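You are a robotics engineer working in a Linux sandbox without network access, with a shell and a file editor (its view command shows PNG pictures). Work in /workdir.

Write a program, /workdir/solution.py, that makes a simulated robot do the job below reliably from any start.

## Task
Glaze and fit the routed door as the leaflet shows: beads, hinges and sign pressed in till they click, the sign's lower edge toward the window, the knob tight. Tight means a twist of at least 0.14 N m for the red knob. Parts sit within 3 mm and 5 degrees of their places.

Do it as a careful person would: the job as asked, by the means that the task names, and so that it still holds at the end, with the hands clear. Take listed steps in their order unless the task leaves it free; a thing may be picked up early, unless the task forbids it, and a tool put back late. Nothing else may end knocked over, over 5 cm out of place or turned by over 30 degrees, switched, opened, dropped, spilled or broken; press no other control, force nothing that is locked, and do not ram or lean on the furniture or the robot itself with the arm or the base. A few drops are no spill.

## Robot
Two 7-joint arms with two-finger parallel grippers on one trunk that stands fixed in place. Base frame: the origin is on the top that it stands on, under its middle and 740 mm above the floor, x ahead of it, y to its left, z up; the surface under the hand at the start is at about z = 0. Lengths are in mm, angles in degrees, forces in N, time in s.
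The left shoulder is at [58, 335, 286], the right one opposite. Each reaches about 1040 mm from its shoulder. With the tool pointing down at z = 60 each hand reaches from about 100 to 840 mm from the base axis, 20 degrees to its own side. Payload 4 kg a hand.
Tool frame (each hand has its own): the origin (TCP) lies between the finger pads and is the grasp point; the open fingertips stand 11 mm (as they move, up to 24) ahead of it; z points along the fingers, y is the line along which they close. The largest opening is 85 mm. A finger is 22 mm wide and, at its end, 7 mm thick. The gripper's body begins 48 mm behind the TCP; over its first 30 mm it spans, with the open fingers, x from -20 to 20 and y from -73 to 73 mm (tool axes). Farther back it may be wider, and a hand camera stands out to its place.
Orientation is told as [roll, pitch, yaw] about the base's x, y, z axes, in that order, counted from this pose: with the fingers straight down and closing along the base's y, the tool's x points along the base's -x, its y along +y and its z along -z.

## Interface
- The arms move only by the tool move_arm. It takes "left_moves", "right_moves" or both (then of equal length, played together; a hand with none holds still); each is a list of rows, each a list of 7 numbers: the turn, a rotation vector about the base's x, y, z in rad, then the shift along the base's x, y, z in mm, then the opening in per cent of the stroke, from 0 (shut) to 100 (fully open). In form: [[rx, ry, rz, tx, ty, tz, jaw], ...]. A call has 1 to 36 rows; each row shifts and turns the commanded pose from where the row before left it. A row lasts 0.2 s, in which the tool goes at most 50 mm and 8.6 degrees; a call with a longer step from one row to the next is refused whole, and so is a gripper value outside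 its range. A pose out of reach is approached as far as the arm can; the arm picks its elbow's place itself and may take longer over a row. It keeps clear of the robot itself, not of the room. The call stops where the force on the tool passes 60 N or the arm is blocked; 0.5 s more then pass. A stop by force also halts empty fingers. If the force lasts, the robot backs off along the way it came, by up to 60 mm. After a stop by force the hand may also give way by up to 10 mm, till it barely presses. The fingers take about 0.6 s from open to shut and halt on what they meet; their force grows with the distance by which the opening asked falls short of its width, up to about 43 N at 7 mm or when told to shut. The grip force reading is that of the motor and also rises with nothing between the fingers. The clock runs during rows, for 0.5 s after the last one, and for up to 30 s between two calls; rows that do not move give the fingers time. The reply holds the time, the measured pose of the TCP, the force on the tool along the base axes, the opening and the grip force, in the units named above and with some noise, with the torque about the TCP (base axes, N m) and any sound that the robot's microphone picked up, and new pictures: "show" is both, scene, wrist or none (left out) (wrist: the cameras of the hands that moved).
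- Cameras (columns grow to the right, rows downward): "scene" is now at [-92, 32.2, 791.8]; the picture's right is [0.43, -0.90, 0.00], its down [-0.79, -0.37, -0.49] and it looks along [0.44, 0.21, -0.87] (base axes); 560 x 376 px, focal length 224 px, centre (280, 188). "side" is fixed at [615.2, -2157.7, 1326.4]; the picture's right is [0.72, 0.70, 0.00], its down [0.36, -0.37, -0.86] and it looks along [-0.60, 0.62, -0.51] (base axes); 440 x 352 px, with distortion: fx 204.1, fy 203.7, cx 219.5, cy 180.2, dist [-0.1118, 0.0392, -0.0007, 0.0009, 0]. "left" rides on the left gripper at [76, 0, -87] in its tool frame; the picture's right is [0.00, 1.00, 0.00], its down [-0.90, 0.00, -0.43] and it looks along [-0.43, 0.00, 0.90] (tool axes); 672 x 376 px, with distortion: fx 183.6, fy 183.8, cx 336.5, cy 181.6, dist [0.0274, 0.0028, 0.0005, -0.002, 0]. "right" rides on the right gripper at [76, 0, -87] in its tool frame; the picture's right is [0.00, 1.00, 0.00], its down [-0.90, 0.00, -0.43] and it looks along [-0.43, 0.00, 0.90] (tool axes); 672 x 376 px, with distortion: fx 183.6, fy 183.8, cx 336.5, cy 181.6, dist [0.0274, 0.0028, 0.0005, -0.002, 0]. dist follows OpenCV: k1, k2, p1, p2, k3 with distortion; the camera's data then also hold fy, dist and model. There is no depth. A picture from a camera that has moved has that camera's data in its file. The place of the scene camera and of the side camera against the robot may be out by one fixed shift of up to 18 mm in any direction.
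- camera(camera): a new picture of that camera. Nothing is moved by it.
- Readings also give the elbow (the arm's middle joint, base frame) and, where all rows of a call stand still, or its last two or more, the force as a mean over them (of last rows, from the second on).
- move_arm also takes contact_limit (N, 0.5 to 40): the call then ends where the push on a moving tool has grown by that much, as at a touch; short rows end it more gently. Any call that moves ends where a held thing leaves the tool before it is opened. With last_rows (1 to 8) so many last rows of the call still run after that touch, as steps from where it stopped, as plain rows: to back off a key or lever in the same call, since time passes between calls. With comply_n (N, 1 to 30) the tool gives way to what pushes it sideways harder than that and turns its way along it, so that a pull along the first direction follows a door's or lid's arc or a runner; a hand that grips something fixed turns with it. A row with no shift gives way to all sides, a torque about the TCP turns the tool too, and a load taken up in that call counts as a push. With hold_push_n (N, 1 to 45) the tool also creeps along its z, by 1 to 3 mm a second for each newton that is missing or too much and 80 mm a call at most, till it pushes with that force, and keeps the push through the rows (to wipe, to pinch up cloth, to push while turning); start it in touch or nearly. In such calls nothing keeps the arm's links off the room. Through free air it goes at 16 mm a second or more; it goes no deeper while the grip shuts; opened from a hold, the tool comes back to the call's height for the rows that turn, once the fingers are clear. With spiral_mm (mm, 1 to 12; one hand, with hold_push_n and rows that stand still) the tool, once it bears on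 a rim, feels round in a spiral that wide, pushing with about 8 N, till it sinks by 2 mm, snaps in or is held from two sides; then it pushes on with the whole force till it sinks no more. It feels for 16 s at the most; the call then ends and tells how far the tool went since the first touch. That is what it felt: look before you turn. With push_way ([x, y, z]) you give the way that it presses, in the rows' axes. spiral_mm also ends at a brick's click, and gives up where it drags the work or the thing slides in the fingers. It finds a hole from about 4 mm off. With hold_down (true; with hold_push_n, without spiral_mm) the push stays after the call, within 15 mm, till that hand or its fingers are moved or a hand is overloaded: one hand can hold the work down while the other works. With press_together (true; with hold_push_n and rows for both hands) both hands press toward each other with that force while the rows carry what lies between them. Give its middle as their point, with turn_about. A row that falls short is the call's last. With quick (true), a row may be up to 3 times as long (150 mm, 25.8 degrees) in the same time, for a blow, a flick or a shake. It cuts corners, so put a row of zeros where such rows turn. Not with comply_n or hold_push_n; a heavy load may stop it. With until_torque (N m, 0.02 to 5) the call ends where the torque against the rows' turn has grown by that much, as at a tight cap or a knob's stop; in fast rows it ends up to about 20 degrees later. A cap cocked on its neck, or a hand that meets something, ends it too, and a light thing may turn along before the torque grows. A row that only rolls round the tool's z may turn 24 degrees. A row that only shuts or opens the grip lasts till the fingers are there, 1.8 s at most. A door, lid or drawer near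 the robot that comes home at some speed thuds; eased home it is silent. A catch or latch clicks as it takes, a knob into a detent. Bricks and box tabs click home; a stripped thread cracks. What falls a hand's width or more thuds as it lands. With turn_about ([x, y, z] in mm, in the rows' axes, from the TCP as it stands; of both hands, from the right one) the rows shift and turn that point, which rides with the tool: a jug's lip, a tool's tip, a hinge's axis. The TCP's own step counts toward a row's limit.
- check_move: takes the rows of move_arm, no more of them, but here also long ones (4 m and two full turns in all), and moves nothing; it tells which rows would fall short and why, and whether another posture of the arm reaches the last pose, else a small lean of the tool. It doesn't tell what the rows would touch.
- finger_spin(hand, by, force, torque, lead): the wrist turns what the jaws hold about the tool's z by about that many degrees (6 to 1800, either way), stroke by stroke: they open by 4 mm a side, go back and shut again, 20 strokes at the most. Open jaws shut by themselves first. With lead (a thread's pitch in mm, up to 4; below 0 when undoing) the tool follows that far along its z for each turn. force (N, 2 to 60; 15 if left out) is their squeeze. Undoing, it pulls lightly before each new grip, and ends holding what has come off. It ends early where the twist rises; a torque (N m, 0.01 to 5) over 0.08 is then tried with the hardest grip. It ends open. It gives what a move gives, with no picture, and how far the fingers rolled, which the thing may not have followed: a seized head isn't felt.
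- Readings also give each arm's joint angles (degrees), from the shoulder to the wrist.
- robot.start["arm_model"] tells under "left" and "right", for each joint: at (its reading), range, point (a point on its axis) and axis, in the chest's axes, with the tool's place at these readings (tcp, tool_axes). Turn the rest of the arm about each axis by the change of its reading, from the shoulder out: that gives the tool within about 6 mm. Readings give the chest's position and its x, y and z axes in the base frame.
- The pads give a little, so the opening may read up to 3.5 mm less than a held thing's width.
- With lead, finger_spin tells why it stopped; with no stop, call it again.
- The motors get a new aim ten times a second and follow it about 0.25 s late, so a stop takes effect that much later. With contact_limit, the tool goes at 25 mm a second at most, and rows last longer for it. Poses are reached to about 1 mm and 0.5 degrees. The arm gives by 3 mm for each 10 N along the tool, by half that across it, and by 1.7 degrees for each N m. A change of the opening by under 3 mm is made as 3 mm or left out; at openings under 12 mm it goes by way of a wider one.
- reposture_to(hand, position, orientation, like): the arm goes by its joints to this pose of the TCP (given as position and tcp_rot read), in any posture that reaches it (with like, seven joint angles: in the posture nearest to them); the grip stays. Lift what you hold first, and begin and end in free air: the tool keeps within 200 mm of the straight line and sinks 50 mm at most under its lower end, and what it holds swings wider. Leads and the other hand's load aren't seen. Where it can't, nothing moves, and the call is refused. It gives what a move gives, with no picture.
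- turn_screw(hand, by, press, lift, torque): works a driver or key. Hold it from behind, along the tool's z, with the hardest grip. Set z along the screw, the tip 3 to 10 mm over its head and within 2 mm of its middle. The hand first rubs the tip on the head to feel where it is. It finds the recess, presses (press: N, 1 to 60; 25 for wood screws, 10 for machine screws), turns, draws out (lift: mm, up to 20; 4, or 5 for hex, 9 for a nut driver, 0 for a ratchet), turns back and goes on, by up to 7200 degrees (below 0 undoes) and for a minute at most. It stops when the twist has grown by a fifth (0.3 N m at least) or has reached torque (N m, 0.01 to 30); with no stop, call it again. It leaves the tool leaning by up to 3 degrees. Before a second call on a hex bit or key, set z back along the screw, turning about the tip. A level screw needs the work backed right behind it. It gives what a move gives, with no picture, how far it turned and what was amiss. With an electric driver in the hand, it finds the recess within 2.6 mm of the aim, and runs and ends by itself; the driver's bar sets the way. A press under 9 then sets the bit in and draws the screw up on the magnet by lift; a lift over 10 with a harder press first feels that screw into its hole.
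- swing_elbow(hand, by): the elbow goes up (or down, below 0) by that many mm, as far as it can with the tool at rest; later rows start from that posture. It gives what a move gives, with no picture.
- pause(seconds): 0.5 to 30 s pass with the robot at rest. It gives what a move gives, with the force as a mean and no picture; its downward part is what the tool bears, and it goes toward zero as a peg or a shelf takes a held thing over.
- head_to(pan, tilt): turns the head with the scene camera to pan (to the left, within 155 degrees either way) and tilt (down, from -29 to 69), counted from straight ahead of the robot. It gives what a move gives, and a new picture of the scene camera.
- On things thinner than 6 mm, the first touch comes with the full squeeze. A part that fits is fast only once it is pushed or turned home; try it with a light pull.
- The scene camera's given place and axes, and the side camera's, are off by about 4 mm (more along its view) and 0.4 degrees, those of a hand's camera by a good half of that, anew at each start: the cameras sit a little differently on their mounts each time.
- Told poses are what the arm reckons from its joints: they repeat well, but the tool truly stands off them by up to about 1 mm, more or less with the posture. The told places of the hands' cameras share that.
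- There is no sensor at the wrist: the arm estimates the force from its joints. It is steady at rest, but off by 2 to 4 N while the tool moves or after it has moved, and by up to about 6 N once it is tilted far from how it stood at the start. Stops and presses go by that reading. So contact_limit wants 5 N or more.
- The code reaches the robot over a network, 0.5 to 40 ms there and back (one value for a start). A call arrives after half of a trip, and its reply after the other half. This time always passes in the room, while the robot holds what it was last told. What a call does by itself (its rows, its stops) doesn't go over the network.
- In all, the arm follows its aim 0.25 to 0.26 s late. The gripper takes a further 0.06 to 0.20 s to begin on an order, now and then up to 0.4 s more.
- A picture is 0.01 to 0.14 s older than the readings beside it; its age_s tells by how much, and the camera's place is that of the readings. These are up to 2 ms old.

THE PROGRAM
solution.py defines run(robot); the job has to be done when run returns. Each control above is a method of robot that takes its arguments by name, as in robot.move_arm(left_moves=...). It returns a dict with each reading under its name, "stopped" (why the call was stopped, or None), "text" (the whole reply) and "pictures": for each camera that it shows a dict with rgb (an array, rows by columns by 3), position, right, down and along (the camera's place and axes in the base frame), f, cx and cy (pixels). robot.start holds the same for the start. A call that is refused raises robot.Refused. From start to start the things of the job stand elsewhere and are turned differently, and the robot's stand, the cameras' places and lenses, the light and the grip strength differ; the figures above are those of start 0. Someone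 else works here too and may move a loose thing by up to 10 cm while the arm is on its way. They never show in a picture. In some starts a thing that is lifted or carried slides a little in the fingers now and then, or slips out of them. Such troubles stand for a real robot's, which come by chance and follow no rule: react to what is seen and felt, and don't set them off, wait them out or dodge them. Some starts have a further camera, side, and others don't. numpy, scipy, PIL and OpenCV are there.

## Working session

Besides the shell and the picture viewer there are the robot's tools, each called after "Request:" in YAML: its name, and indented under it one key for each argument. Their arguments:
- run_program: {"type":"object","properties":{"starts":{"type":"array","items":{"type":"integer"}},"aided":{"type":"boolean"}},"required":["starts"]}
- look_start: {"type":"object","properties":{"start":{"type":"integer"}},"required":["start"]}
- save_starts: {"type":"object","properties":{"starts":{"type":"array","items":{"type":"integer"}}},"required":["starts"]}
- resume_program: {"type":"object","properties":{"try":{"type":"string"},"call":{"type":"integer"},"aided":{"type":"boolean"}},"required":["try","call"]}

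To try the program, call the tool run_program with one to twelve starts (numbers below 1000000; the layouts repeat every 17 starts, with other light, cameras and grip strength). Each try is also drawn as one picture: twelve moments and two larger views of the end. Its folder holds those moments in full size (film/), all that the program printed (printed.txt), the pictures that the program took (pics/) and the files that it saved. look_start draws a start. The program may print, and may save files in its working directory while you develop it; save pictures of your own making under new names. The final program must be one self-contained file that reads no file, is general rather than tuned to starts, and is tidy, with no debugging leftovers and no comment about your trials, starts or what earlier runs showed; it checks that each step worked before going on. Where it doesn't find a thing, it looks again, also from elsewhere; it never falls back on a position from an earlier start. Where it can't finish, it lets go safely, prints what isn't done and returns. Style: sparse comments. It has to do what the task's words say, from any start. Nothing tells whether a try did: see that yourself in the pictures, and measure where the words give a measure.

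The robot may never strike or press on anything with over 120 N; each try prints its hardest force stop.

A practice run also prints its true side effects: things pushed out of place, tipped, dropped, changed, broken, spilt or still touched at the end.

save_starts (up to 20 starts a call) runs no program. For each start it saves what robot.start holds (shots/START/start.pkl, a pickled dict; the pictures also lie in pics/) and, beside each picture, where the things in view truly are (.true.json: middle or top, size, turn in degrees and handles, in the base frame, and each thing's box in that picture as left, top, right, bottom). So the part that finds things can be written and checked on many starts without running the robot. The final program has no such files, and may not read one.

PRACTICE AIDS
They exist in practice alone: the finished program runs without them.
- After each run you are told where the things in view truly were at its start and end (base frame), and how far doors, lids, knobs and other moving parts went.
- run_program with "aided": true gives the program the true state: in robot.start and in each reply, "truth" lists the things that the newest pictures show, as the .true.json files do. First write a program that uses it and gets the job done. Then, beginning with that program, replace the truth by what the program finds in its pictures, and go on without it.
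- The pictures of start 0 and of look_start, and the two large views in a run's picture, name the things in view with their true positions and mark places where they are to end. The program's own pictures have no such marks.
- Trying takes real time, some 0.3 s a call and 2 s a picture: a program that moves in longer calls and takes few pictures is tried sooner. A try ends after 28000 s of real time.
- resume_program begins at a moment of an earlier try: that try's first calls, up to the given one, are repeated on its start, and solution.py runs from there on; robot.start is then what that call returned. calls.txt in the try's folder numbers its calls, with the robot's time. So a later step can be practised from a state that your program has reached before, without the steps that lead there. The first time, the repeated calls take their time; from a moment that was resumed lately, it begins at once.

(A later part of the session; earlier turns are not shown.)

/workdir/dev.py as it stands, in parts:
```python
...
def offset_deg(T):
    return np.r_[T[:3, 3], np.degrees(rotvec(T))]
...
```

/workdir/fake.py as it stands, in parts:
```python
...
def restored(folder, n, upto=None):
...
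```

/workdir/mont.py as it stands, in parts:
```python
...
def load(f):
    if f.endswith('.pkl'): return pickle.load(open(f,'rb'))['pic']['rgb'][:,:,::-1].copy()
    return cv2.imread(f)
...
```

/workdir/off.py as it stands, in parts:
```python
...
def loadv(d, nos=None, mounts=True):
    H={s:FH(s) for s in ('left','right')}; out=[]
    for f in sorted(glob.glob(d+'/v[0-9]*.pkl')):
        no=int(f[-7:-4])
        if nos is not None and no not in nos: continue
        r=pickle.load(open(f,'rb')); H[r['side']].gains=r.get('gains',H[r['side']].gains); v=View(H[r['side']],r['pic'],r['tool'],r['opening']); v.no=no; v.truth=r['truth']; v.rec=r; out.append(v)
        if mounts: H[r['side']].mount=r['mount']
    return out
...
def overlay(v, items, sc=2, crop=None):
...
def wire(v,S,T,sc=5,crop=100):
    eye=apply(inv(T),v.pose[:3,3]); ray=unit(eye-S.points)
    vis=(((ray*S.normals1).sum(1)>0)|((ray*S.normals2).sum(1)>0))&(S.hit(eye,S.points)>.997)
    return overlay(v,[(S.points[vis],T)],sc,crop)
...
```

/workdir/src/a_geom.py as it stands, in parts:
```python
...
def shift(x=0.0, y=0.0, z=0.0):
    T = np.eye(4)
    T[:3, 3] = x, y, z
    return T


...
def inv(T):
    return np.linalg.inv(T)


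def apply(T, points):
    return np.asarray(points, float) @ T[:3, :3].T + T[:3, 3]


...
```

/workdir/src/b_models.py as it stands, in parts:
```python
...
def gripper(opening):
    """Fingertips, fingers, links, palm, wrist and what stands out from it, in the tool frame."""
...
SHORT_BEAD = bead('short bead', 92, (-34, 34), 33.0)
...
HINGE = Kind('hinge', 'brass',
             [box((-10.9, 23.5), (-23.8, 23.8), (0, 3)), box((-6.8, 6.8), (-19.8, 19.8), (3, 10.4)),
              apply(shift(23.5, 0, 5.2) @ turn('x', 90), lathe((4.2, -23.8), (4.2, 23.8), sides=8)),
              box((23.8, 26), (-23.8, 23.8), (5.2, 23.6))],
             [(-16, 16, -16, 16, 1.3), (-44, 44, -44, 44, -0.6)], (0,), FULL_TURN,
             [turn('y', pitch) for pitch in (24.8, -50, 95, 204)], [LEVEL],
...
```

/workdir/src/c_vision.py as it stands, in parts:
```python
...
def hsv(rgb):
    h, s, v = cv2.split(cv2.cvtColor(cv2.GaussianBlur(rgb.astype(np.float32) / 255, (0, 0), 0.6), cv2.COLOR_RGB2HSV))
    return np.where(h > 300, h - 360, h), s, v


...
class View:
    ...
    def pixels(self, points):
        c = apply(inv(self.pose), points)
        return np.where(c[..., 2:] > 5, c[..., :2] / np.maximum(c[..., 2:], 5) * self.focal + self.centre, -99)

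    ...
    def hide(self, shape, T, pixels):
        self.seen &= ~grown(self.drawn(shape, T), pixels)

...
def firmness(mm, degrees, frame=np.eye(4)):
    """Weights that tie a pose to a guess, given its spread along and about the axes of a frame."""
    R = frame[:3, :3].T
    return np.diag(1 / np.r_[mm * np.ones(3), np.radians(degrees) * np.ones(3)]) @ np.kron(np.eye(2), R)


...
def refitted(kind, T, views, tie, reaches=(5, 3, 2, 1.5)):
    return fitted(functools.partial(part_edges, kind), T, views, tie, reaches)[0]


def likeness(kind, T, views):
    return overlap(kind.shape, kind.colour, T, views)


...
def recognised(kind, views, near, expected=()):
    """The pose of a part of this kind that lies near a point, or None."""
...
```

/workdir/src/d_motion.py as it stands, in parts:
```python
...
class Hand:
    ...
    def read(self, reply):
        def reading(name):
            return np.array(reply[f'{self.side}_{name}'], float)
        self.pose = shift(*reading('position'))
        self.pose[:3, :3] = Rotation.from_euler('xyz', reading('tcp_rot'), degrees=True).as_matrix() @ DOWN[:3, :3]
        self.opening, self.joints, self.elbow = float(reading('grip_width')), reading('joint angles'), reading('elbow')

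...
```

View /workdir/v/a.png

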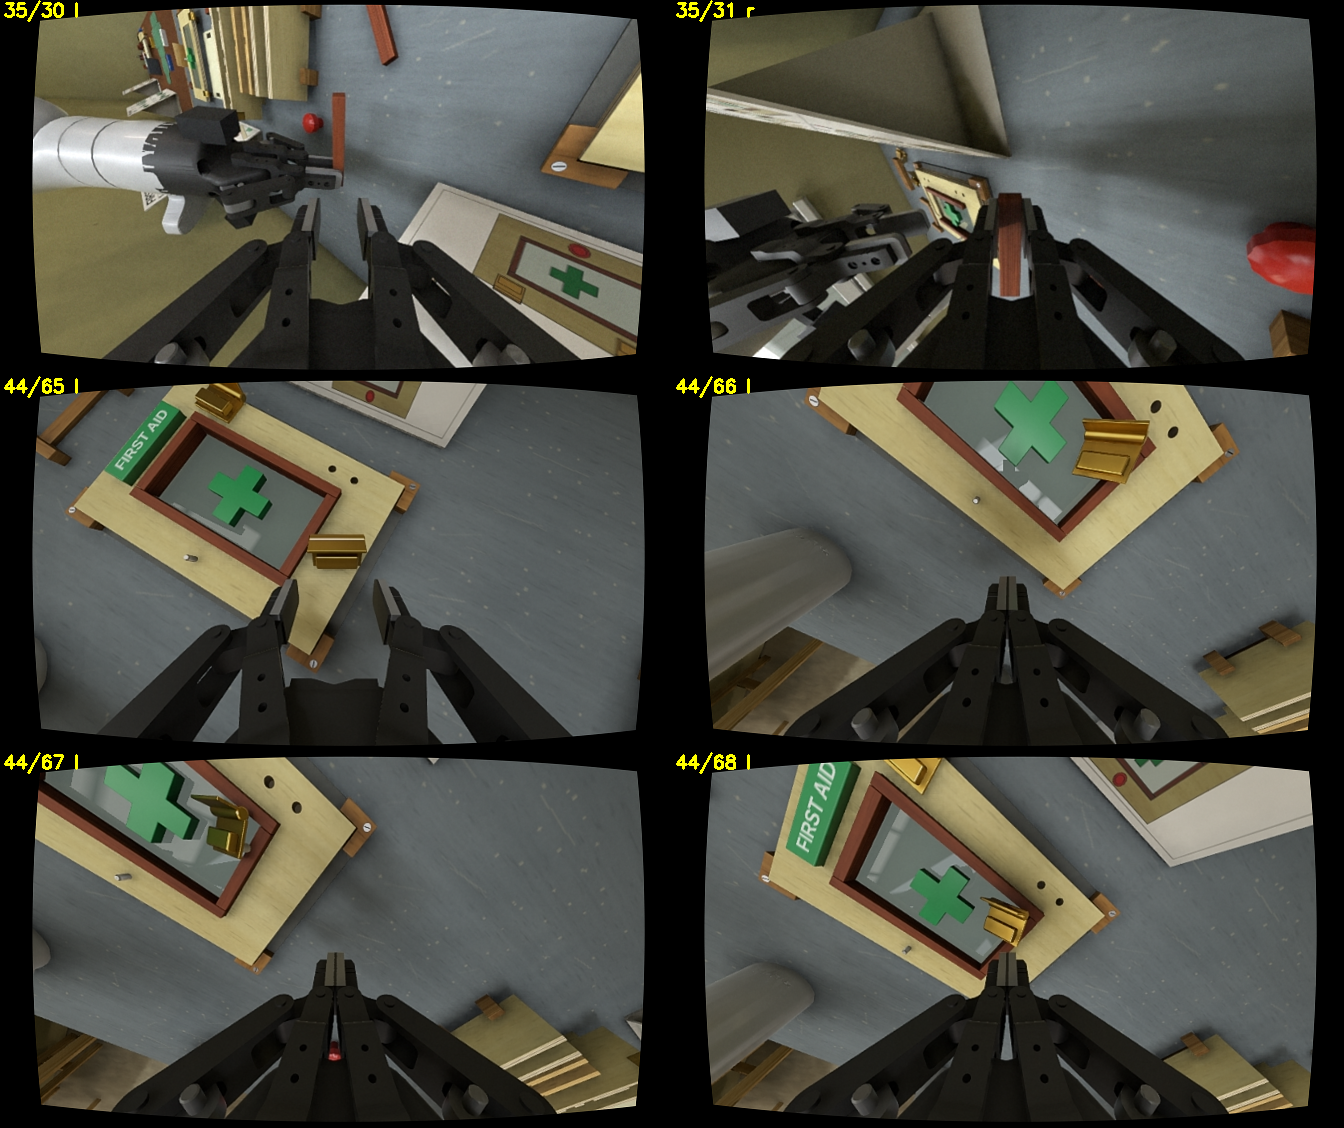

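```bash
cd /workdir && cat src/c_vision.py; cat off.py
```

```text
# ---------------------------------------------------------------- seeing

def filled(mask):
    out = np.zeros(mask.shape, np.uint8)
    cv2.drawContours(out, cv2.findContours(mask.astype(np.uint8), cv2.RETR_EXTERNAL, cv2.CHAIN_APPROX_SIMPLE)[0],
                     -1, 1, -1)
    return out


def grown(mask, pixels):
    return cv2.dilate(mask.astype(np.uint8), np.ones((2 * pixels + 1,) * 2, np.uint8)) > 0


def matted(mask, rgb):
    """The mask with the blurred pixels round it that are more of its colour than of what lies beyond."""
    def mean(where):
        weight = np.dstack([where.astype(np.float32)] * 3)
        return cv2.blur(rgb * weight, (9, 9)) / (cv2.blur(weight, (9, 9)) + 1e-6)

    rgb = rgb.astype(np.float32)
    inner, outer = mean(mask), mean(~grown(mask, 2))
    return (mask > 0) | grown(mask, 1) & (((rgb - 0.45 * inner - 0.55 * outer) * (inner - outer)).sum(2) > 0)


def hsv(rgb):
    h, s, v = cv2.split(cv2.cvtColor(cv2.GaussianBlur(rgb.astype(np.float32) / 255, (0, 0), 0.6), cv2.COLOR_RGB2HSV))
    return np.where(h > 300, h - 360, h), s, v


def white_balance(rgb):
    """Gains that bring the bench to a set grey."""
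    _, s, v = hsv(rgb)
    bench = (s < 0.27) & (v > 0.2) & (v < 0.56)
    return np.array([100, 106, 107]) / np.median(rgb[bench], axis=0) if bench.mean() > 0.02 else np.ones(3)


def colour_masks(rgb):
    h, s, v = hsv(rgb)
    lit = v > 0.07
    masks = dict(
        green=filled((h > 100) & (h < 165) & (s > 0.27) & lit),
        red=filled((h > -15) & (h < 9) & (s > 0.3) & lit),
        brown=(h >= 8) & (h < 24) & (s > 0.36) & lit,
        brass=(h < 50) & (((h > 34.5) & (s > 0.54)) | ((h > 26) & (s > 0.8))) & lit,
        gleam=(v > 0.8) | ((h > 36) & (h < 75) & (s > 0.3) & (v > 0.5)),
        pale=(h > 38) & (h < 75) & (s > 0.2) & (s < 0.55) & (v > 0.55),
        white=filled((s < 0.2) & (v > 0.62) & (rgb[..., 0] > 0.97 * rgb[..., 2])),
        wall=(h > 30) & (h < 75) & (s > 0.25) & (v < 0.62),
        thing=((s > 0.3) & (v > 0.13)) | (v > 0.8))
    for name in ('green', 'red', 'brown'):
        masks[name] = matted(masks[name], rgb)
    return {name: m.astype(np.uint8) for name, m in masks.items()}


def sample(image, uv, how=cv2.INTER_LINEAR):
    """Image values at an array of pixel positions; zero outside."""
    flat = np.clip(uv, -9, 9999).astype(np.float32).reshape(-1, 2)
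    n = len(flat)
    flat = np.vstack([flat, np.zeros((-n % 256 + 256, 2), np.float32)]).reshape(-1, 256, 2)
    values = cv2.remap(image, flat, None, how)
    return values.reshape(-1, *image.shape[2:])[:n].reshape(*uv.shape[:-1], *image.shape[2:])


class View:
    """An undistorted picture of a hand's camera."""

    def __init__(self, hand, picture, tool, opening):
        self.hand, self.tool = hand, tool
        self.focal = np.array([picture['f'], picture.get('fy', picture['f'])])
        self.centre = np.array([picture['cx'], picture['cy']])
        K = np.vstack([np.c_[np.diag(self.focal), self.centre], (0, 0, 1)])
        size = picture['rgb'].shape[1::-1]
        mx, my = cv2.initUndistortRectifyMap(K, np.array(picture.get('dist', np.zeros(5)), float), None, K, size,
                                             cv2.CV_32FC1)
        self.rgb = cv2.remap(picture['rgb'], mx, my, cv2.INTER_CUBIC)
        if hand.gains is None:
            hand.gains = white_balance(self.rgb[:size[1] // 2])
        self.masks = colour_masks(self.rgb * hand.gains)
        self.told = shift(*picture['position'])
        axes = np.array([picture['right'], picture['down'], picture['along']]).T
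        self.told[:3, :3] = Rotation.from_matrix(axes).as_matrix()
        self.seen = (mx > 2) & (mx < size[0] - 3) & (my > 2) & (my < size[1] - 3)
        self.hide(fingers(round(opening)), tool, 3)

    @property
    def pose(self):
        return self.told @ self.hand.mount

    def pixels(self, points):
        c = apply(inv(self.pose), points)
        return np.where(c[..., 2:] > 5, c[..., :2] / np.maximum(c[..., 2:], 5) * self.focal + self.centre, -99)

    def drawn(self, shape, T):
        mask = np.zeros(self.seen.shape, np.uint8)
        T = inv(self.pose) @ T
        for corners in shape.solids:
            c = apply(T, corners)
            front, back = c[c[:, 2] >= 5][:, None], c[c[:, 2] < 5][None]
            if len(front):
                cut = front + (back - front) * (front[..., 2:] - 5) / (front[..., 2:] - back[..., 2:])
                c = np.concatenate([front, cut], axis=1).reshape(-1, 3)
                uv = (c[:, :2] / c[:, 2:] * self.focal + self.centre) * 16
                cv2.fillConvexPoly(mask, cv2.convexHull(uv.round().astype(np.int32)), 1, cv2.LINE_8, 4)
        return mask > 0

    def hide(self, shape, T, pixels):
        self.seen &= ~grown(self.drawn(shape, T), pixels)

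    def sees(self, uv):
        return sample(self.seen.view(np.uint8), uv, cv2.INTER_NEAREST) > 0

    def shows(self, colour, uv):
        return sample(self.masks[colour], uv, cv2.INTER_NEAREST) > 0

    def profiles(self, points, dirs, outward, reach):
        """Lines of pixels across model edges, from inside to outside, for those that are in sight."""
        uv = self.pixels(points)
        along = unit(self.pixels(points + 0.2 * dirs) - uv)
        across = along[:, ::-1] * (1, -1)
        across *= np.sign(((self.pixels(points + 0.2 * outward) - uv) * across).sum(1))[:, None]
        steps = np.arange(-reach - 3, reach + 3.01, 0.25)
        lines = uv[:, None] + across[:, None] * steps[:, None]
        k = np.flatnonzero(self.sees(lines).all(1))
        strips = lines[k] + along[k, None] * np.array([-1, 0, 1])[:, None, None, None]
        return k, uv[k], across[k], steps, strips


def peak(strength, allowed):
    """Per row, the sub-sample index of the highest allowed local maximum, and its height."""
    a, b, c = strength[:, :-2], strength[:, 1:-1], strength[:, 2:]
    height = np.where((b >= a) & (b > c) & allowed[..., 1:-1], b, 0)
    i, j = np.arange(len(b)), height.argmax(1)
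    return j + 1 + 0.5 * (a - c)[i, j] / np.minimum((a - 2 * b + c)[i, j], -1e-6), height[i, j]


def outline_edges(view, shape, colour, T, reach):
    """Where the silhouette of a shape of this colour lies in the picture."""
    points, dirs, outward, square = shape.outline(apply(inv(T), view.pose[:3, 3]))
    R = T[:3, :3].T
    k, uv, across, steps, strips = view.profiles(apply(T, points), dirs @ R, outward @ R, reach)
    inside = np.cumsum(view.shows(colour, strips).mean(0), axis=1)
    step = (2 * inside[:, 12:-12] - inside[:, :-24] - inside[:, 24:]) / 12
    best = (step - 0.15 * np.abs(steps[12:-12]) / reach).argmax(1)
    rough = steps[12:-12][best]
    rgb = sample(view.rgb.astype(np.float32), strips, cv2.INTER_CUBIC).mean(0)
    index, height = peak(np.linalg.norm(rgb[:, 4:] - rgb[:, :-4], axis=2), np.abs(steps[2:-2] - rough[:, None]) < 1.3)
    sharp = height > 6
    offset = np.where(sharp, steps[2] + 0.25 * index, rough)
    weight = np.where(sharp, 1, 0.3) * np.clip(square[k] / 0.25, 0.2, 1)
    good = step[np.arange(len(k)), best] > 0.5
    return points[k][good], (uv + across * offset[:, None])[good], across[good], weight[good]


def contrast_edges(view, T, reach, points, dirs, outward):
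    """The strongest change of colour near each of these edge samples."""
    R = T[:3, :3].T
    k, uv, across, steps, strips = view.profiles(apply(T, points), dirs @ R, outward @ R, reach)
    rgb = sample(view.rgb.astype(np.float32), strips, cv2.INTER_CUBIC).mean(0)
    index, height = peak(np.linalg.norm(rgb[:, 4:] - rgb[:, :-4], axis=2), np.abs(steps[2:-2]) <= reach)
    return points[k], uv + across * (steps[2] + 0.25 * index)[:, None], across, np.clip(height / 20, 0, 1) ** 2


def part_edges(kind, view, T, reach):
    found = outline_edges(view, kind.shape, kind.colour, T, reach)
    if reach > 2 or kind is KNOB:
        return found
    *inner, weight = contrast_edges(view, T, reach, *kind.shape.creases(apply(inv(T), view.pose[:3, 3])))
    return tuple(map(np.concatenate, zip(found, (*inner, 0.3 * weight))))


def door_rim():
    rows = []
    for (hx, hy), y, side in (((100, 150), 0, 1), (REBATE, 0, -1), (POCKET, POCKET_Y, -1)):
        for s in (-1, 1):
            rows += [((s * hx, y + t, FACE), (0, 1, 0), (s * side, 0, 0)) for t in np.arange(4 - hy, hy - 3, 5)]
            rows += [((t, y + s * hy, FACE), (1, 0, 0), (0, s * side, 0)) for t in np.arange(4 - hx, hx - 3, 5)]
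    return np.array(rows, float).transpose(1, 0, 2)


DOOR_RIM = door_rim()


def door_edges(view, T, reach):
    """Where the door's light face ends in the picture."""
    points, dirs, outward = DOOR_RIM
    R = T[:3, :3].T
    k, uv, across, steps, strips = view.profiles(apply(T, points), dirs @ R, outward @ R, reach)
    light = sample(view.rgb[..., :2].mean(2, dtype=np.float32), strips, cv2.INTER_CUBIC).mean(0)
    index, height = peak(light[:, :-4] - light[:, 4:], np.abs(steps[2:-2]) <= reach)
    good = (height > 10) & (light[:, :8].mean(1) > 100)
    offset = steps[2] + 0.25 * index
    return points[k][good], (uv + across * offset[:, None])[good], across[good], np.clip(height[good] / 30, 0, 1)


def pixel_slopes(view, T, points, uv, across):
    """Edge errors in pixels, and their slopes for small motions of the model and of the camera."""
    M = inv(view.pose) @ T
    c = apply(M, points)
    flat = c[:, :2] / c[:, 2:]
    error = ((flat * view.focal + view.centre - uv) * across).sum(1)
    g = across * view.focal
    g = np.c_[g, -(g * flat).sum(1)] / c[:, 2:]
    own = g @ M[:3, :3]
    return error, np.c_[own, np.cross(points, own)], -np.c_[g, np.cross(c, g)]


def nudged(T, step):
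    return T @ shift(*step[:3]) @ spin(step[3:])


def offset_of(T):
    return np.r_[T[:3, 3], rotvec(T)]


def firmness(mm, degrees, frame=np.eye(4)):
    """Weights that tie a pose to a guess, given its spread along and about the axes of a frame."""
    R = frame[:3, :3].T
    return np.diag(1 / np.r_[mm * np.ones(3), np.radians(degrees) * np.ones(3)]) @ np.kron(np.eye(2), R)


def fitted(edges, T, views, tie, reaches, calibrate=None):
    """Move a pose (and a hand's camera mount) until its edges lie on those in the views; also tells the misfit."""
    guess, errors = T, np.zeros(0)
    mount_tie = firmness(3.0, 0.3) if calibrate else firmness(1e-4, 1e-5)
    for reach in reaches:
        found = [edges(view, T, reach) for view in views]
        for _ in range(3):
            errors, own, mount = map(np.concatenate, zip(*(pixel_slopes(v, T, *f[:3]) for v, f in zip(views, found))))
            weight = np.concatenate([f[3] for f in found]) / (1 + (errors / (0.3 * reach)) ** 2)
            weight = np.sqrt(weight) / 0.5
            A = np.vstack([np.c_[own, mount] * weight[:, None], np.c_[tie, 0 * tie], np.c_[0 * tie, mount_tie]])
            b = np.r_[errors * weight, tie @ offset_of(inv(guess) @ T),
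                      mount_tie @ offset_of(calibrate.mount) if calibrate else np.zeros(6)]
            step = np.linalg.lstsq(A, -b, rcond=None)[0]
            T = nudged(T, step[:6])
            if calibrate:
                calibrate.mount = nudged(calibrate.mount, step[6:])
    return T, (np.median(np.abs(errors)) if len(errors) > 12 else np.inf)


def overlap(shape, colour, T, views, pixels=4):
    """How well the shape's silhouettes cover that colour around them, from 0 to 1."""
    both = either = 0
    for view in views:
        drawn = view.drawn(shape, T)
        shown = (view.masks[colour] > 0) & grown(drawn, pixels)
        both += np.count_nonzero(drawn & shown & view.seen)
        either += np.count_nonzero((drawn | shown) & view.seen)
    return both / max(either, 30)


class Chart:
    """A level grid on which the views are laid together."""

    def __init__(self, frame, xs, ys, cell):
        self.frame, self.cell = frame, cell
        self.grid = np.stack(np.meshgrid(np.arange(*xs, cell), np.arange(*ys, cell), 0, indexing='ij'), -1)[:, :, 0]

    def evidence(self, views, colour, height):
        """The share of the views that show this colour at each cell, and how many see the cell."""
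        points = apply(self.frame, self.grid + (0, 0, height))
        shown = count = 0
        for view in views:
            uv = view.pixels(points)
            seen = view.sees(uv) / np.linalg.norm(points - view.pose[:3, 3], axis=-1) ** 2
            shown, count = shown + seen * view.shows(colour, uv), count + seen
        return (shown / np.maximum(count, 1e-12)).astype(np.float32), count > 0

    def kernel(self, pattern, yaw):
        n = int(max(np.abs(p[:4]).max() for p in pattern) * 1.42 / self.cell) + 1
        u = np.arange(-n, n + 1) * self.cell
        c, s = np.cos(np.radians(yaw)), np.sin(np.radians(yaw))
        x, y = u[:, None] * c + u * s, u * c - u[:, None] * s
        patches = [((x >= x0) & (x <= x1) & (y >= y0) & (y <= y1), w) for x0, x1, y0, y1, w in pattern]
        return sum(m * w / max(m.sum(), 1) for m, w in patches).astype(np.float32)

    def matches(self, views, colour, heights, pattern, yaws, least, spacing):
        """Scores and poses where a pattern of weighted rectangles fits the colour, best first."""
        options, scores = list(itertools.product(heights, yaws)), []
        for height in heights:
            evidence = self.evidence(views, colour, height)[0]
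            scores += [cv2.filter2D(evidence, -1, self.kernel(pattern, yaw), borderType=cv2.BORDER_CONSTANT)
                       for yaw in yaws]
        best, which = np.max(scores, axis=0), np.argmax(scores, axis=0)
        found = []
        while best.max() > least and len(found) < 6:
            at = np.unravel_index(best.argmax(), best.shape)
            height, yaw = options[which[at]]
            found.append((best[at], self.frame @ shift(*self.grid[at][:2], height) @ turn('z', yaw)))
            best[np.linalg.norm(self.grid - self.grid[at], axis=-1) < spacing] = -1
        return found


def refitted(kind, T, views, tie, reaches=(5, 3, 2, 1.5)):
    return fitted(functools.partial(part_edges, kind), T, views, tie, reaches)[0]


def likeness(kind, T, views):
    return overlap(kind.shape, kind.colour, T, views)


def glass_contrast(T, views):
    weights = [contrast_edges(view, T, 2, *GLASS.outline(apply(inv(T), view.pose[:3, 3]))[:3])[3] for view in views]
    return np.concatenate(weights + [[0]]).mean()


def legibility(T, views):
    """How well the sign's letters show on its face at this pose; zero if that face isn't seen."""
    rows, columns = np.indices(LETTERS.shape)
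    points = apply(T, np.stack([columns - 41.5, 4.0 - 2 * rows, np.full(rows.shape, 5.8)], -1))
    scores = []
    for view in views:
        uv = view.pixels(points)
        seen = view.sees(uv)
        if seen.sum() > 100 and unit(view.pose[:3, 3] - T[:3, 3]) @ T[:3, 2] > 0.25:
            light = sample(view.rgb[..., 0].astype(np.float32), uv)[seen]
            scores.append(np.corrcoef(light, LETTERS[seen])[0, 1] - 0.25 if light.std() > 4 else -0.25)
    return np.mean(scores) if scores else 0.0


def grain(T, views):
    """Above zero if a bead's grain shows that its top is on top at this pose."""
    score = 0.0
    for view in views:
        facing = unit(apply(inv(T), view.pose[:3, 3]))[1]
        upper = box(range(-40, 41, 4), (5.5 * np.sign(facing),), range(1, 7))
        uv = view.pixels(apply(T, [upper, upper * (1, 1, -1)]))
        light = np.log(sample(view.rgb[..., 0].astype(np.float32), uv).clip(1)) * view.sees(uv).all(0)
        score += facing ** 2 * (light[0] - light[1]).reshape(-1, 6).mean(0) @ GRAIN
    return score


def settled(kind, T, views):
    """The part refitted as lying squarely on the bench or the door, if it nearly does."""
    for level, rest in itertools.product((0.0, FACE), kind.rests):
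        if abs(kind.foot(T) - level) < 4 and kind.tilt(T, rest) < (20 if kind in BEADS else 7):
            up = min((twin[:3, :3] @ rest[2, :3] for twin in kind.twins), key=lambda up: angle(up, T[2, :3]))
            flat = kind.resting(placed(inv(leaning(T[:3, :3] @ up)) @ T, T[:3, 3]), level)
            flat = refitted(kind, flat, views, firmness((3, 3, 0.01), (0.01, 0.01, 3), inv(flat)), (3, 2, 1.5))
            if likeness(kind, flat, views) > likeness(kind, T, views) - 0.025:
                return flat
    return T


def recognised(kind, views, near, expected=()):
    """The pose of a part of this kind that lies near a point, or None."""
    chart = Chart(shift(*near[:2]), (-170, 170), (-170, 170), 2.5)
    spots = chart.matches(views, kind.colour, (6, 14, 22, 32, 42), kind.pattern, kind.yaws, 0.45, 22)
    spots = [T for _, T in sorted(spots, key=lambda s: np.linalg.norm(s[1][:2, 3] - near[:2]) / 300 - s[0])[:3]]
    for first in spots:
        guesses = [spot @ turn('z', yaw) @ rest @ shift(*-kind.middle)
                   for spot in spots if np.linalg.norm((spot - first)[:2, 3]) < 40
                   for rest in kind.rests for yaw in kind.spins] + list(expected)
        for count, reaches in ((8, (7, 4)), (1, (4, 3, 2, 1.5))):
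            guesses = [refitted(kind, T, views, firmness(8, 10), reaches) for T in guesses]
            guesses = sorted(guesses, key=lambda T: -likeness(kind, T, views))[:count]
        T = settled(kind, guesses[0], views)
        if likeness(kind, T, views) > 0.78:
            if kind is PANE:
                return max(T, T @ turn('z', 90), key=lambda T: glass_contrast(T, views))
            if kind is SIGN:
                return max((T @ flip for flip in FLIPS), key=lambda T: legibility(T, views))
            if kind in BEADS:
                return max(T, T @ ROLLS[3], key=lambda T: grain(T, views) + 0.6 * T[2, 2])
            return T
    return None


import glob, pickle, sys, types, time
exec(''.join(open(f).read() for f in sorted(glob.glob('src/*.py'))))
np.set_printoptions(precision=2, suppress=True, linewidth=170)
class FH:
    def __init__(s, side): s.side=side; s.mount=np.eye(4); s.gains=None
def loadv(d, nos=None, mounts=True):
    H={s:FH(s) for s in ('left','right')}; out=[]
    for f in sorted(glob.glob(d+'/v[0-9]*.pkl')):
        no=int(f[-7:-4])
        if nos is not None and no not in nos: continue
        r=pickle.load(open(f,'rb')); H[r['side']].gains=r.get('gains',H[r['side']].gains); v=View(H[r['side']],r['pic'],r['tool'],r['opening']); v.no=no; v.truth=r['truth']; v.rec=r; out.append(v)
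        if mounts: H[r['side']].mount=r['mount']
    return out
def mosaic(views, frame, xs, ys, cell, z=0):
    ch=Chart(frame,xs,ys,cell); P=apply(frame,ch.grid+(0,0,z)); best=np.zeros(P.shape[:2]); im=np.zeros(P.shape,np.uint8)
    for v in views:
        uv=v.pixels(P); w=v.sees(uv)/np.linalg.norm(P-v.pose[:3,3],axis=-1); m=w>best
        im[m]=sample(v.rgb,uv)[m]; best=np.maximum(best,w)
    return im[::-1,::-1,::-1].copy()
def overlay(v, items, sc=2, crop=None):
    im=v.rgb[...,::-1].copy(); im[~v.seen]=(im[~v.seen]*.6+(40,0,0)).astype(np.uint8)
    im=cv2.resize(im,None,fx=sc,fy=sc,interpolation=cv2.INTER_CUBIC); allp=[]
    for shape,T in items:
        pts=shape.outline(apply(inv(T),v.pose[:3,3]))[0] if isinstance(shape,Shape) else shape
        for p in (v.pixels(apply(T,pts))+.5)*sc-.5:
            cv2.circle(im,tuple(np.clip(p,-99,9999).round().astype(int)),1,(255,0,255),-1); allp.append(p)
    if crop:
        allp=np.array(allp); allp=allp[(allp>0).all(1)&(allp<im.shape[1::-1]).all(1)]
        c=np.clip(((allp.min(0)+allp.max(0))/2).astype(int)-crop*sc//2,0,np.array(im.shape[1::-1])-crop*sc); im=im[c[1]:c[1]+crop*sc,c[0]:c[0]+crop*sc]
    cv2.putText(im,str(getattr(v,'no','')),(3,14),0,.5,(255,255,255)); return im
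from mont import mont
ML=shift(4.18,-1.11,3.49)@spin(np.radians((.18,-.16,-.22))); MR=shift(-.31,.07,-2.39)@spin(np.radians((-.25,.05,0)))
def oldv(files,hand,opening=0):
    out=[]
    for f in files:
        d=pickle.load(open(f,'rb')); T=shift(*d['p']); T[:3,:3]=d['R']; v=View(hand,d['pic'],T,opening); v.no=f[-6:-4]; out.append(v)
    return out
def wire(v,S,T,sc=5,crop=100):
    eye=apply(inv(T),v.pose[:3,3]); ray=unit(eye-S.points)
    vis=(((ray*S.normals1).sum(1)>0)|((ray*S.normals2).sum(1)>0))&(S.hit(eye,S.points)>.997)
    return overlay(v,[(S.points[vis],T)],sc,crop)
def startviews(s):
    st=pickle.load(open(f'shots/{s}/start.pkl','rb')); st.setdefault('text',''); rb=types.SimpleNamespace(start=st); out=[]
    for side in ('left','right'):
        h=Hand(rb,side); v=View(h,st['pictures'][side],h.pose,h.opening); v.no=f'{s}{side[0]}'; out.append(v)
    return out
def things(s):
    import json; out={}
    for f in glob.glob(f'shots/{s}/pics/*.true.json'):
        for t in json.load(open(f))['things']: out[(t['name'],tuple(t['centre']))]=t
    return list(out.values())

KINDS={k.name:k for k,_ in STEPS}
def offset_deg(T): return np.r_[T[:3,3],np.degrees(rotvec(T))]
def marked(v):
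    if v.rec.get('door') is not None:
        off=~grown(v.drawn(DOOR,v.rec['door']),2); v.masks['brass']=filled(v.masks['brass']|(v.masks['gleam']&off))
    return v
```

```bash
cd /workdir && cat > t30.py <<'E'
exec(open('fake.py').read())
job,step,more=restored('031_start35',3)
vs=more([30,31])
r=pickle.load(open('runs/031_start35/v031.pkl','rb'))
held=r['tool']@r['load'][1]
print(r['load'])
vs[0].hide(gripper(17), r['tool'],3)
print([likeness(SHORT_BEAD,held,[v]) for v in vs])
print([offset_deg(inv(job.room.door)@T) for T in job.room.leaflets], job.room.walls)
cv2.imwrite('v/a.png',np.vstack([overlay(v,[(SHORT_BEAD.shape,held)],2) for v in vs]))
h,s,v=hsv(vs[0].rgb*vs[0].hand.gains); print(h[100:160:10,334:342],s[100:160:10,334:342])
E
python3 t30.py
```

```text
('short bead', array([[ -0.99,   0.1 ,   0.  , -34.  ],
       [ -0.  ,   0.  ,  -1.  ,  -0.  ],
       [ -0.1 ,  -0.99,  -0.  ,  18.32],
       [  0.  ,   0.  ,   0.  ,   1.  ]]))
[np.float64(0.8081264108352144), np.float64(0.9655172413793104)]
[array([153.81, -24.64,  -0.08,   0.01,   0.  ,   0.04]), array([ 184.37, -904.62,   -0.19,    0.01,    0.  ,    0.04])] [(array([ 1., -0., -0.]), np.float64(641.3417132237482)), (array([0., 1., 0.]), np.float64(935.8562655007822))]
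[[16.63 16.74 16.6  16.43 16.23 16.11 15.27 15.37]
 [15.65 16.19 17.36 17.18 16.96 16.69 16.24 15.98]
 [17.23 16.64 16.54 17.39 17.03 16.71 17.49 16.91]
 [16.32 16.95 17.14 16.91 16.3  16.38 16.84 17.06]
 [16.67 17.   16.98 16.44 16.88 17.24 17.2  17.02]
 [16.2  16.35 16.59 17.21 17.58 17.18 17.28 17.86]] [[0.62 0.63 0.63 0.64 0.65 0.63 0.62 0.62]
 [0.63 0.64 0.64 0.65 0.64 0.64 0.65 0.64]
 [0.61 0.64 0.65 0.65 0.65 0.67 0.68 0.67]
 [0.64 0.66 0.68 0.67 0.65 0.64 0.65 0.65]
 [0.62 0.66 0.67 0.66 0.65 0.66 0.66 0.65]
 [0.62 0.66 0.67 0.67 0.67 0.67 0.68 0.67]]
```

View /workdir/v/a.png

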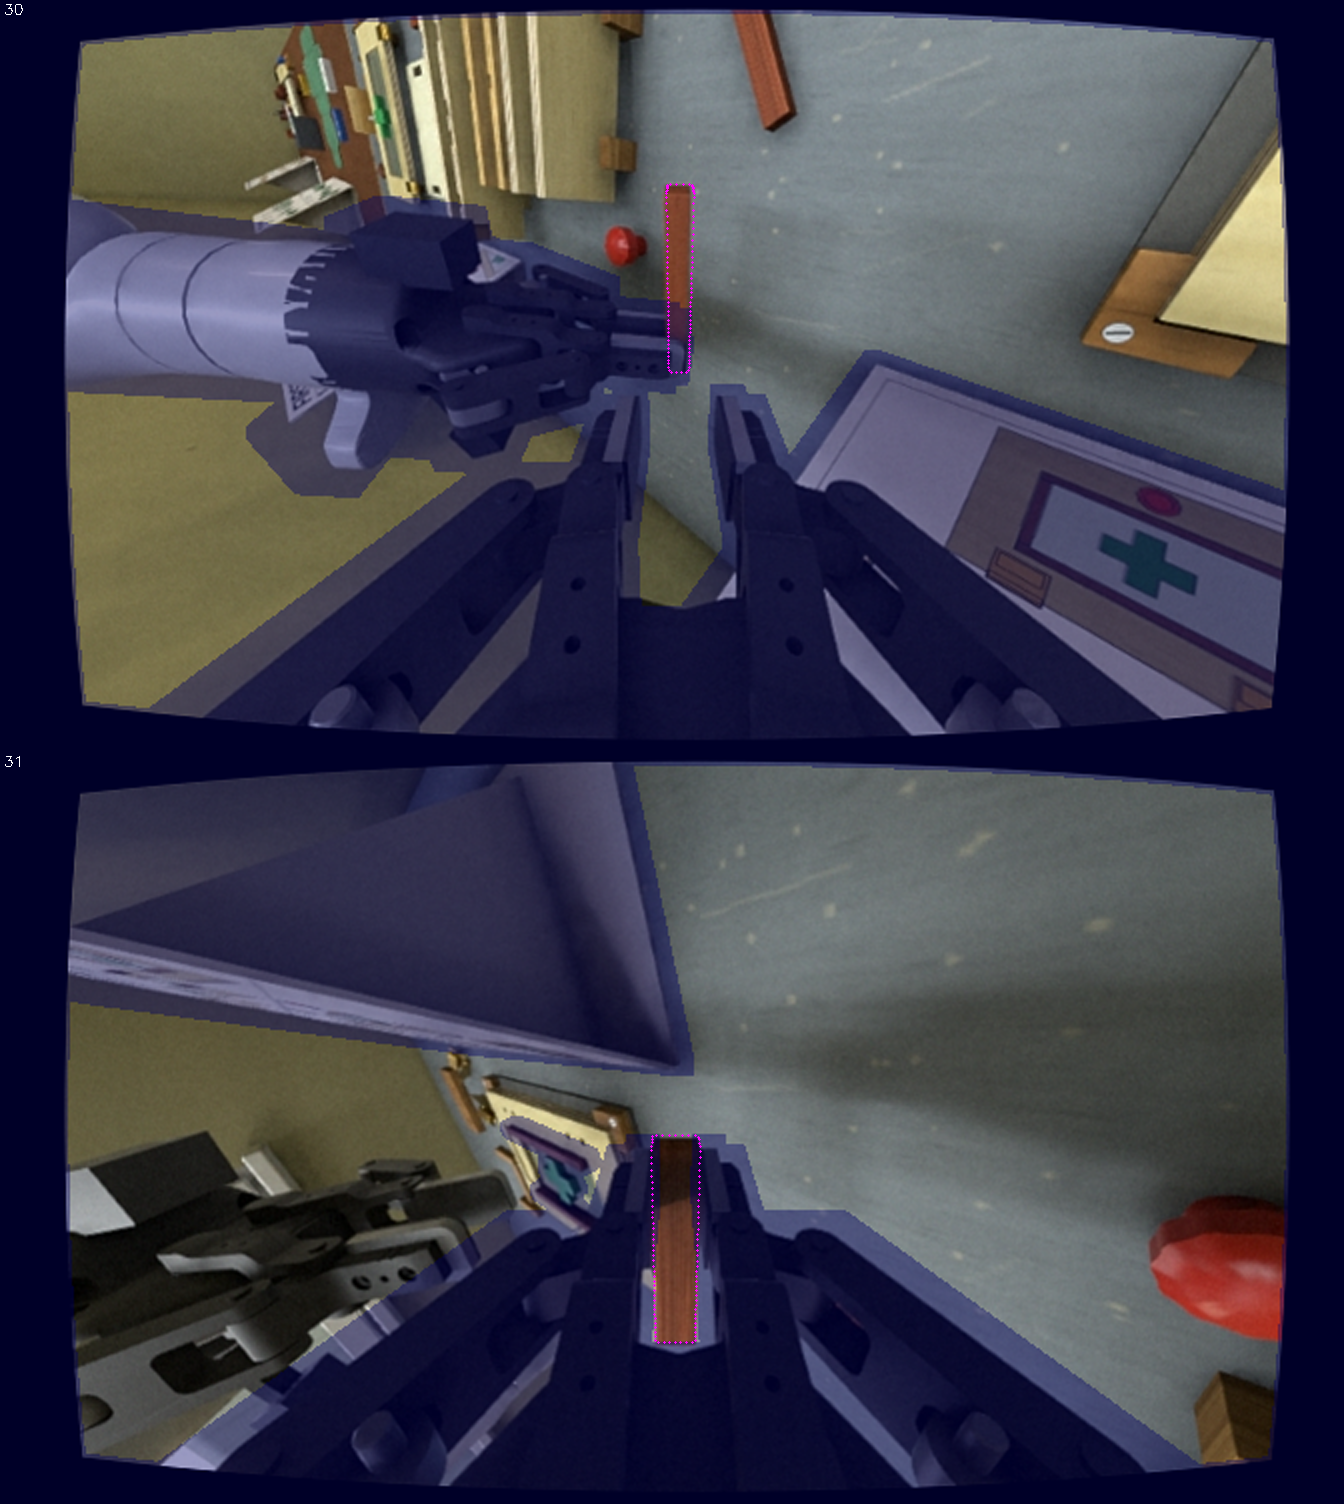

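```bash
cd /workdir && cat > t31.py <<'E'
exec(open('fake.py').read())
job,step,more=restored('031_start44',7)
vs=more([66,67,68])
near=np.array([374,148,12.])
t=time.time(); T=recognised(HINGE,vs,near); print(time.time()-t, offset_deg(inv(job.room.door)@T), likeness(HINGE,T,vs))
rs=Rotation.random(300,random_state=1).as_matrix()
G=[]
for R in rs:
    S=shift(374,148,38); S[:3,:3]=R; G.append(S@shift(*-HINGE.middle))
t=time.time()
for count,reaches in ((12,(7,4)),(5,(4,3,2,1.5))):
    G=[refitted(HINGE,S,vs,firmness(8,10),reaches) for S in G]
    G=sorted(G,key=lambda S:-likeness(HINGE,S,vs))[:count]
print(time.time()-t)
for S in G: print(offset_deg(inv(job.room.door)@S), likeness(HINGE,S,vs), apply(S,HINGE.middle))
rows=[]
for S in (T,G[0]):
    rows.append(np.hstack([wire(v,HINGE.shape,S,4,110) for v in vs]))
for v in vs: v.rgb=v.rgb.copy(); v.rgb[v.masks['brass']>0]=(255,255,0)
rows.append(np.hstack([wire(v,HINGE.shape,G[0],4,110) for v in vs]))
cv2.imwrite('v/a.png',np.vstack(rows))
E
python3 t31.py
```

```text
1.8939733505249023 [  38.51  -60.77   28.59   58.51  -15.06 -134.31] 0.7837658017298735
4.036023378372192
[  38.69  -59.19   26.18   44.75  -39.02 -132.67] 0.8013229927007299 [374.02 143.19  25.34]
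[ 22.74 -50.64  28.08 113.99 -62.9   62.11] 0.7835854092526691 [379.07 149.2   37.91]
[ 23.14 -51.15  28.1  118.64 -65.49  57.93] 0.7823868677905945 [379.82 147.89  36.69]
[ 18.08 -69.88  33.39 -38.25  -3.53  24.6 ] 0.7789855072463768 [379.59 150.46  37.28]
[ 35.64 -75.07  33.91 -51.42  54.32 106.47] 0.7763507528786536 [377.78 146.3   24.25]
```

View /workdir/v/a.png

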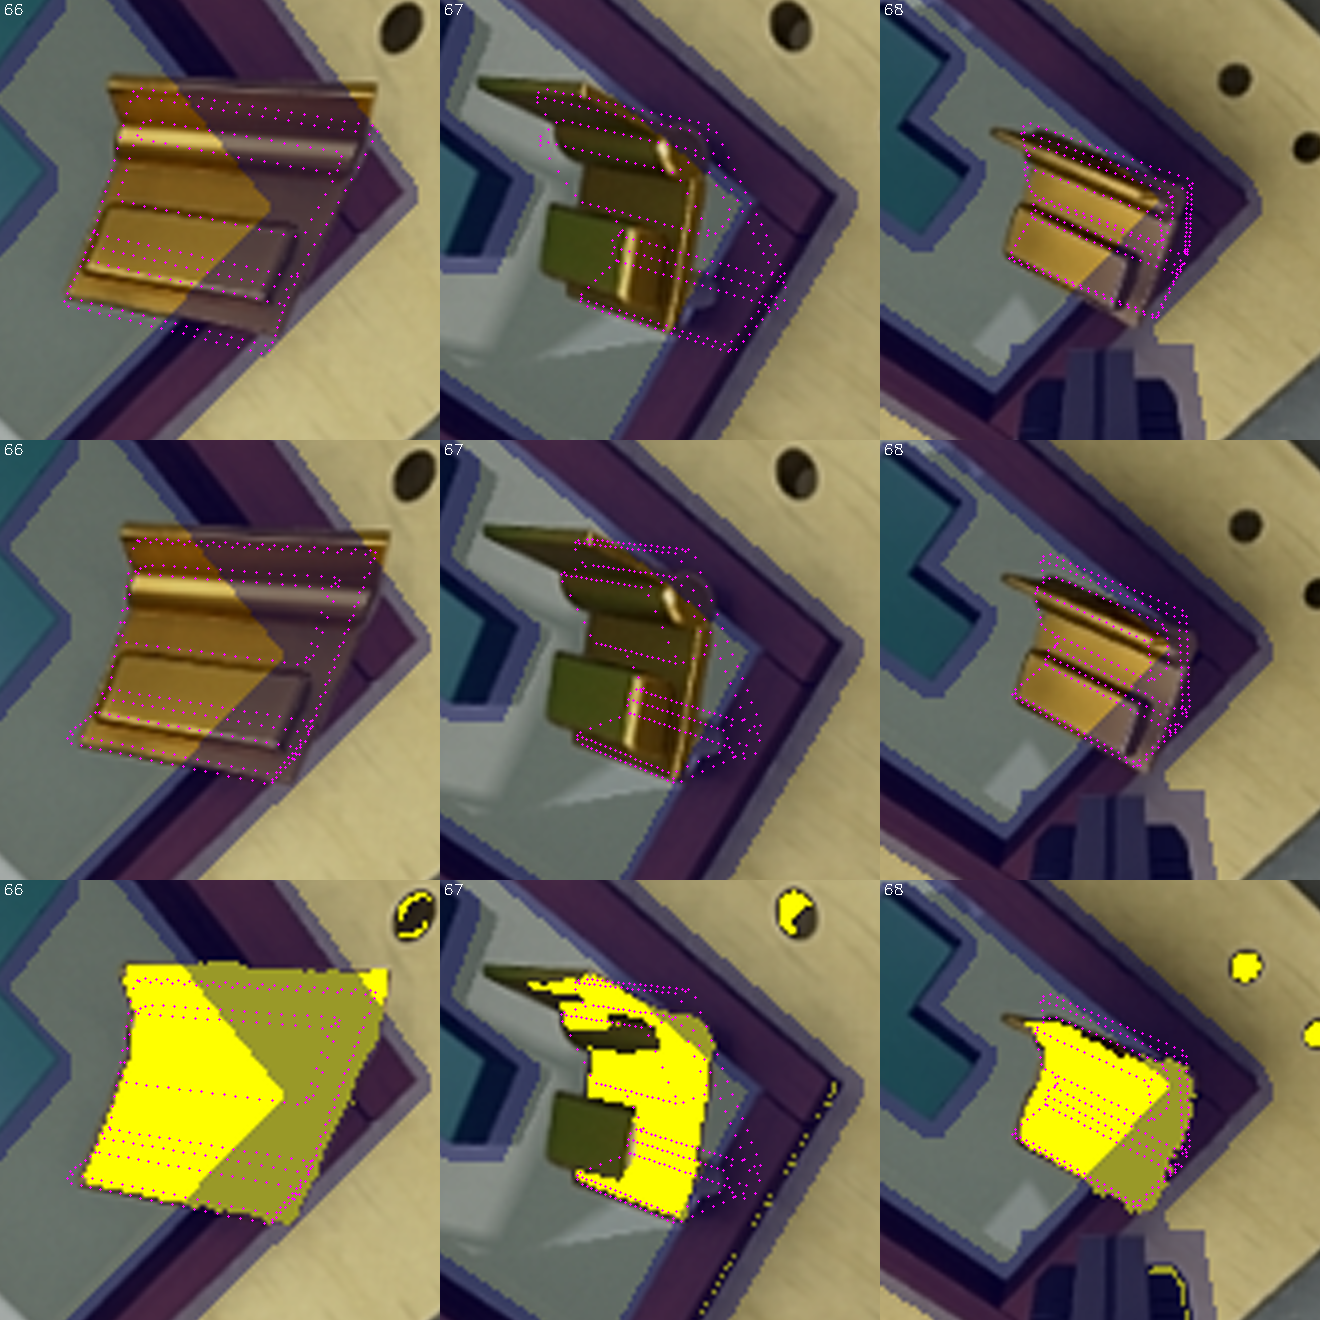

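```bash
cd /workdir && cat ed.py && cat > t32.py <<'E'
exec(open('fake.py').read())
job,step,more=restored('031_start44',7)
vs=more([67,68])
for v,pts in zip(vs,([(0,0)],[(0,0)])):
    c=v.pixels(np.array([374,148,38.])).round().astype(int)
    h,s,val=hsv(v.rgb*v.hand.gains)
    sl=np.s_[c[1]-24:c[1]+24:3,c[0]-28:c[0]+10:3]
    print(np.array([[f'{a:.0f}/{b*100:.0f}/{d*100:.0f}' for a,b,d in zip(*r)] for r in zip(h[sl],s[sl],val[sl])]))
    break
# how many pixels would the extension add on ordinary views
import collections
for run in ('031_start35','031_start49','031_start17','031_start20','031_start25','031_start29'):
    out=[]
    for v in loadv('runs/'+run, range(1,60,4)):
        h,s,val=hsv(v.rgb*v.hand.gains)
        out.append(tuple(int(((h>=50)&(h<100)&(s>t)&(val>.07)&v.seen).sum()) for t in (.55,.65)))
    print(run,out)
E
python3 t32.py
```

```text
def sub(f, a, b):
    s=open(f).read(); assert s.count(a)==1, (f,a,s.count(a)); open(f,'w').write(s.replace(a,b))
def cut(f, a, b, new):
    s=open(f).read(); i=s.index(a); j=s.index(b,i); open(f,'w').write(s[:i]+new+s[j:])
A,B,C,D,E,F=[f'src/{n}.py' for n in 'a_geom b_models c_vision d_motion e_room f_job'.split()]
[['177/5/64' '169/5/64' '162/4/65' '114/3/60' '53/19/30' '44/63/19' '45/67/19' '46/63/20' '48/64/19' '47/71/19' '42/87/22' '40/76/36' '39/72/39']
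 ['170/4/63' '178/4/64' '165/4/65' '175/4/65' '136/3/67' '43/60/27' '45/70/28' '45/73/26' '47/73/24' '51/76/21' '51/81/19' '52/92/17' '45/95/21']
 ['172/7/53' '166/6/58' '173/5/63' '177/4/65' '171/4/66' '52/35/27' '51/71/24' '51/72/26' '51/69/28' '52/70/28' '52/69/29' '52/70/29' '53/70/30']
 ['169/9/47' '168/9/49' '169/6/54' '171/6/59' '176/5/63' '139/4/62' '58/43/20' '53/67/19' '56/72/20' '57/72/21' '56/72/23' '55/71/25' '52/71/28']
 ['150/14/31' '167/9/48' '167/8/50' '168/8/51' '167/8/53' '171/7/56' '154/7/55' '49/27/32' '44/72/23' '46/82/19' '47/90/17' '46/90/16' '45/90/17']
 ['132/58/15' '145/17/30' '163/10/48' '169/8/49' '167/7/55' '164/9/51' '162/8/50' '48/42/28' '44/73/28' '44/73/28' '46/71/28' '46/70/28' '47/72/27']
 ['132/61/14' '162/11/46' '172/8/46' '170/9/47' '169/5/60' '165/7/54' '164/8/50' '46/59/25' '45/73/28' '45/73/28' '46/74/28' '46/74/29' '47/71/29']
 ['137/38/19' '168/9/47' '168/9/47' '169/7/52' '101/7/49' '77/16/37' '92/9/44' '45/60/24' '46/70/27' '46/72/27' '46/72/28' '47/74/28' '48/73/29']
 ['153/12/42' '169/9/47' '167/9/46' '171/5/61' '79/34/36' '71/66/31' '69/63/30' '63/68/24' '61/84/18' '50/82/19' '49/72/26' '47/71/28' '48/73/28']
 ['171/8/48' '168/9/47' '169/7/49' '160/5/60' '76/51/30' '71/70/31' '70/70/32' '69/70/32' '68/69/33' '66/66/33' '63/67/31' '47/59/47' '40/86/33']
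 ['168/9/48' '169/9/48' '173/6/62' '154/7/57' '75/59/29' '70/69/31' '69/71/32' '68/70/32' '67/71/32' '66/71/33' '60/78/32' '47/49/88' '39/94/36']
 ['168/9/49' '167/8/49' '168/5/61' '137/7/55' '73/64/30' '71/69/32' '70/70/32' '68/70/32' '65/69/33' '63/69/33' '58/80/35' '44/58/78' '39/89/36']
 ['171/5/66' '178/4/64' '169/6/58' '122/8/51' '70/63/30' '69/70/32' '69/70/32' '69/70/32' '67/69/33' '65/69/33' '55/71/45' '46/60/68' '39/88/36']
 ['172/4/66' '174/5/62' '170/7/56' '155/9/51' '67/23/37' '59/50/31' '61/64/31' '63/67/32' '64/68/33' '64/70/33' '54/61/55' '43/75/53' '39/89/35']
 ['167/5/65' '169/6/60' '167/9/53' '165/9/51' '158/9/51' '122/6/51' '45/60/27' '46/74/26' '52/67/30' '55/66/35' '50/51/73' '42/86/42' '39/87/35']
 ['170/5/63' '166/7/56' '162/10/51' '164/10/51' '161/10/52' '159/8/51' '75/12/43' '50/34/31' '46/62/26' '42/69/29' '44/71/44' '41/83/43' '39/88/35']]
031_start35 [(0, 0), (2, 1), (0, 0), (0, 0), (1, 0), (0, 0), (0, 0), (0, 0)]
031_start49 [(0, 0), (0, 0), (0, 0), (86, 1), (142, 0), (247, 3), (0, 0), (0, 0), (0, 0), (0, 0), (476, 5), (792, 0), (10, 0), (11, 4), (0, 0)]
031_start17 [(0, 0), (0, 0), (0, 0), (0, 0), (1, 0), (0, 0), (0, 0), (0, 0), (0, 0), (0, 0), (0, 0), (0, 0), (0, 0), (0, 0), (0, 0)]
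031_start20 [(0, 0), (0, 0), (0, 0), (0, 0), (0, 0), (0, 0), (1, 0), (0, 0), (10, 0), (1, 0), (1, 0), (70, 0), (0, 0), (46, 6), (97, 9)]
031_start25 [(0, 0), (0, 0), (0, 0), (48, 0), (0, 0), (1, 0), (0, 0), (0, 0), (0, 0), (0, 0), (0, 0), (2, 0), (30, 0), (35, 20), (0, 0)]
031_start29 [(0, 0), (0, 0), (0, 0), (0, 0), (0, 0), (0, 0), (0, 0), (0, 0), (0, 0), (28, 0), (0, 0), (33, 3), (0, 0), (1, 0), (6, 1)]
```

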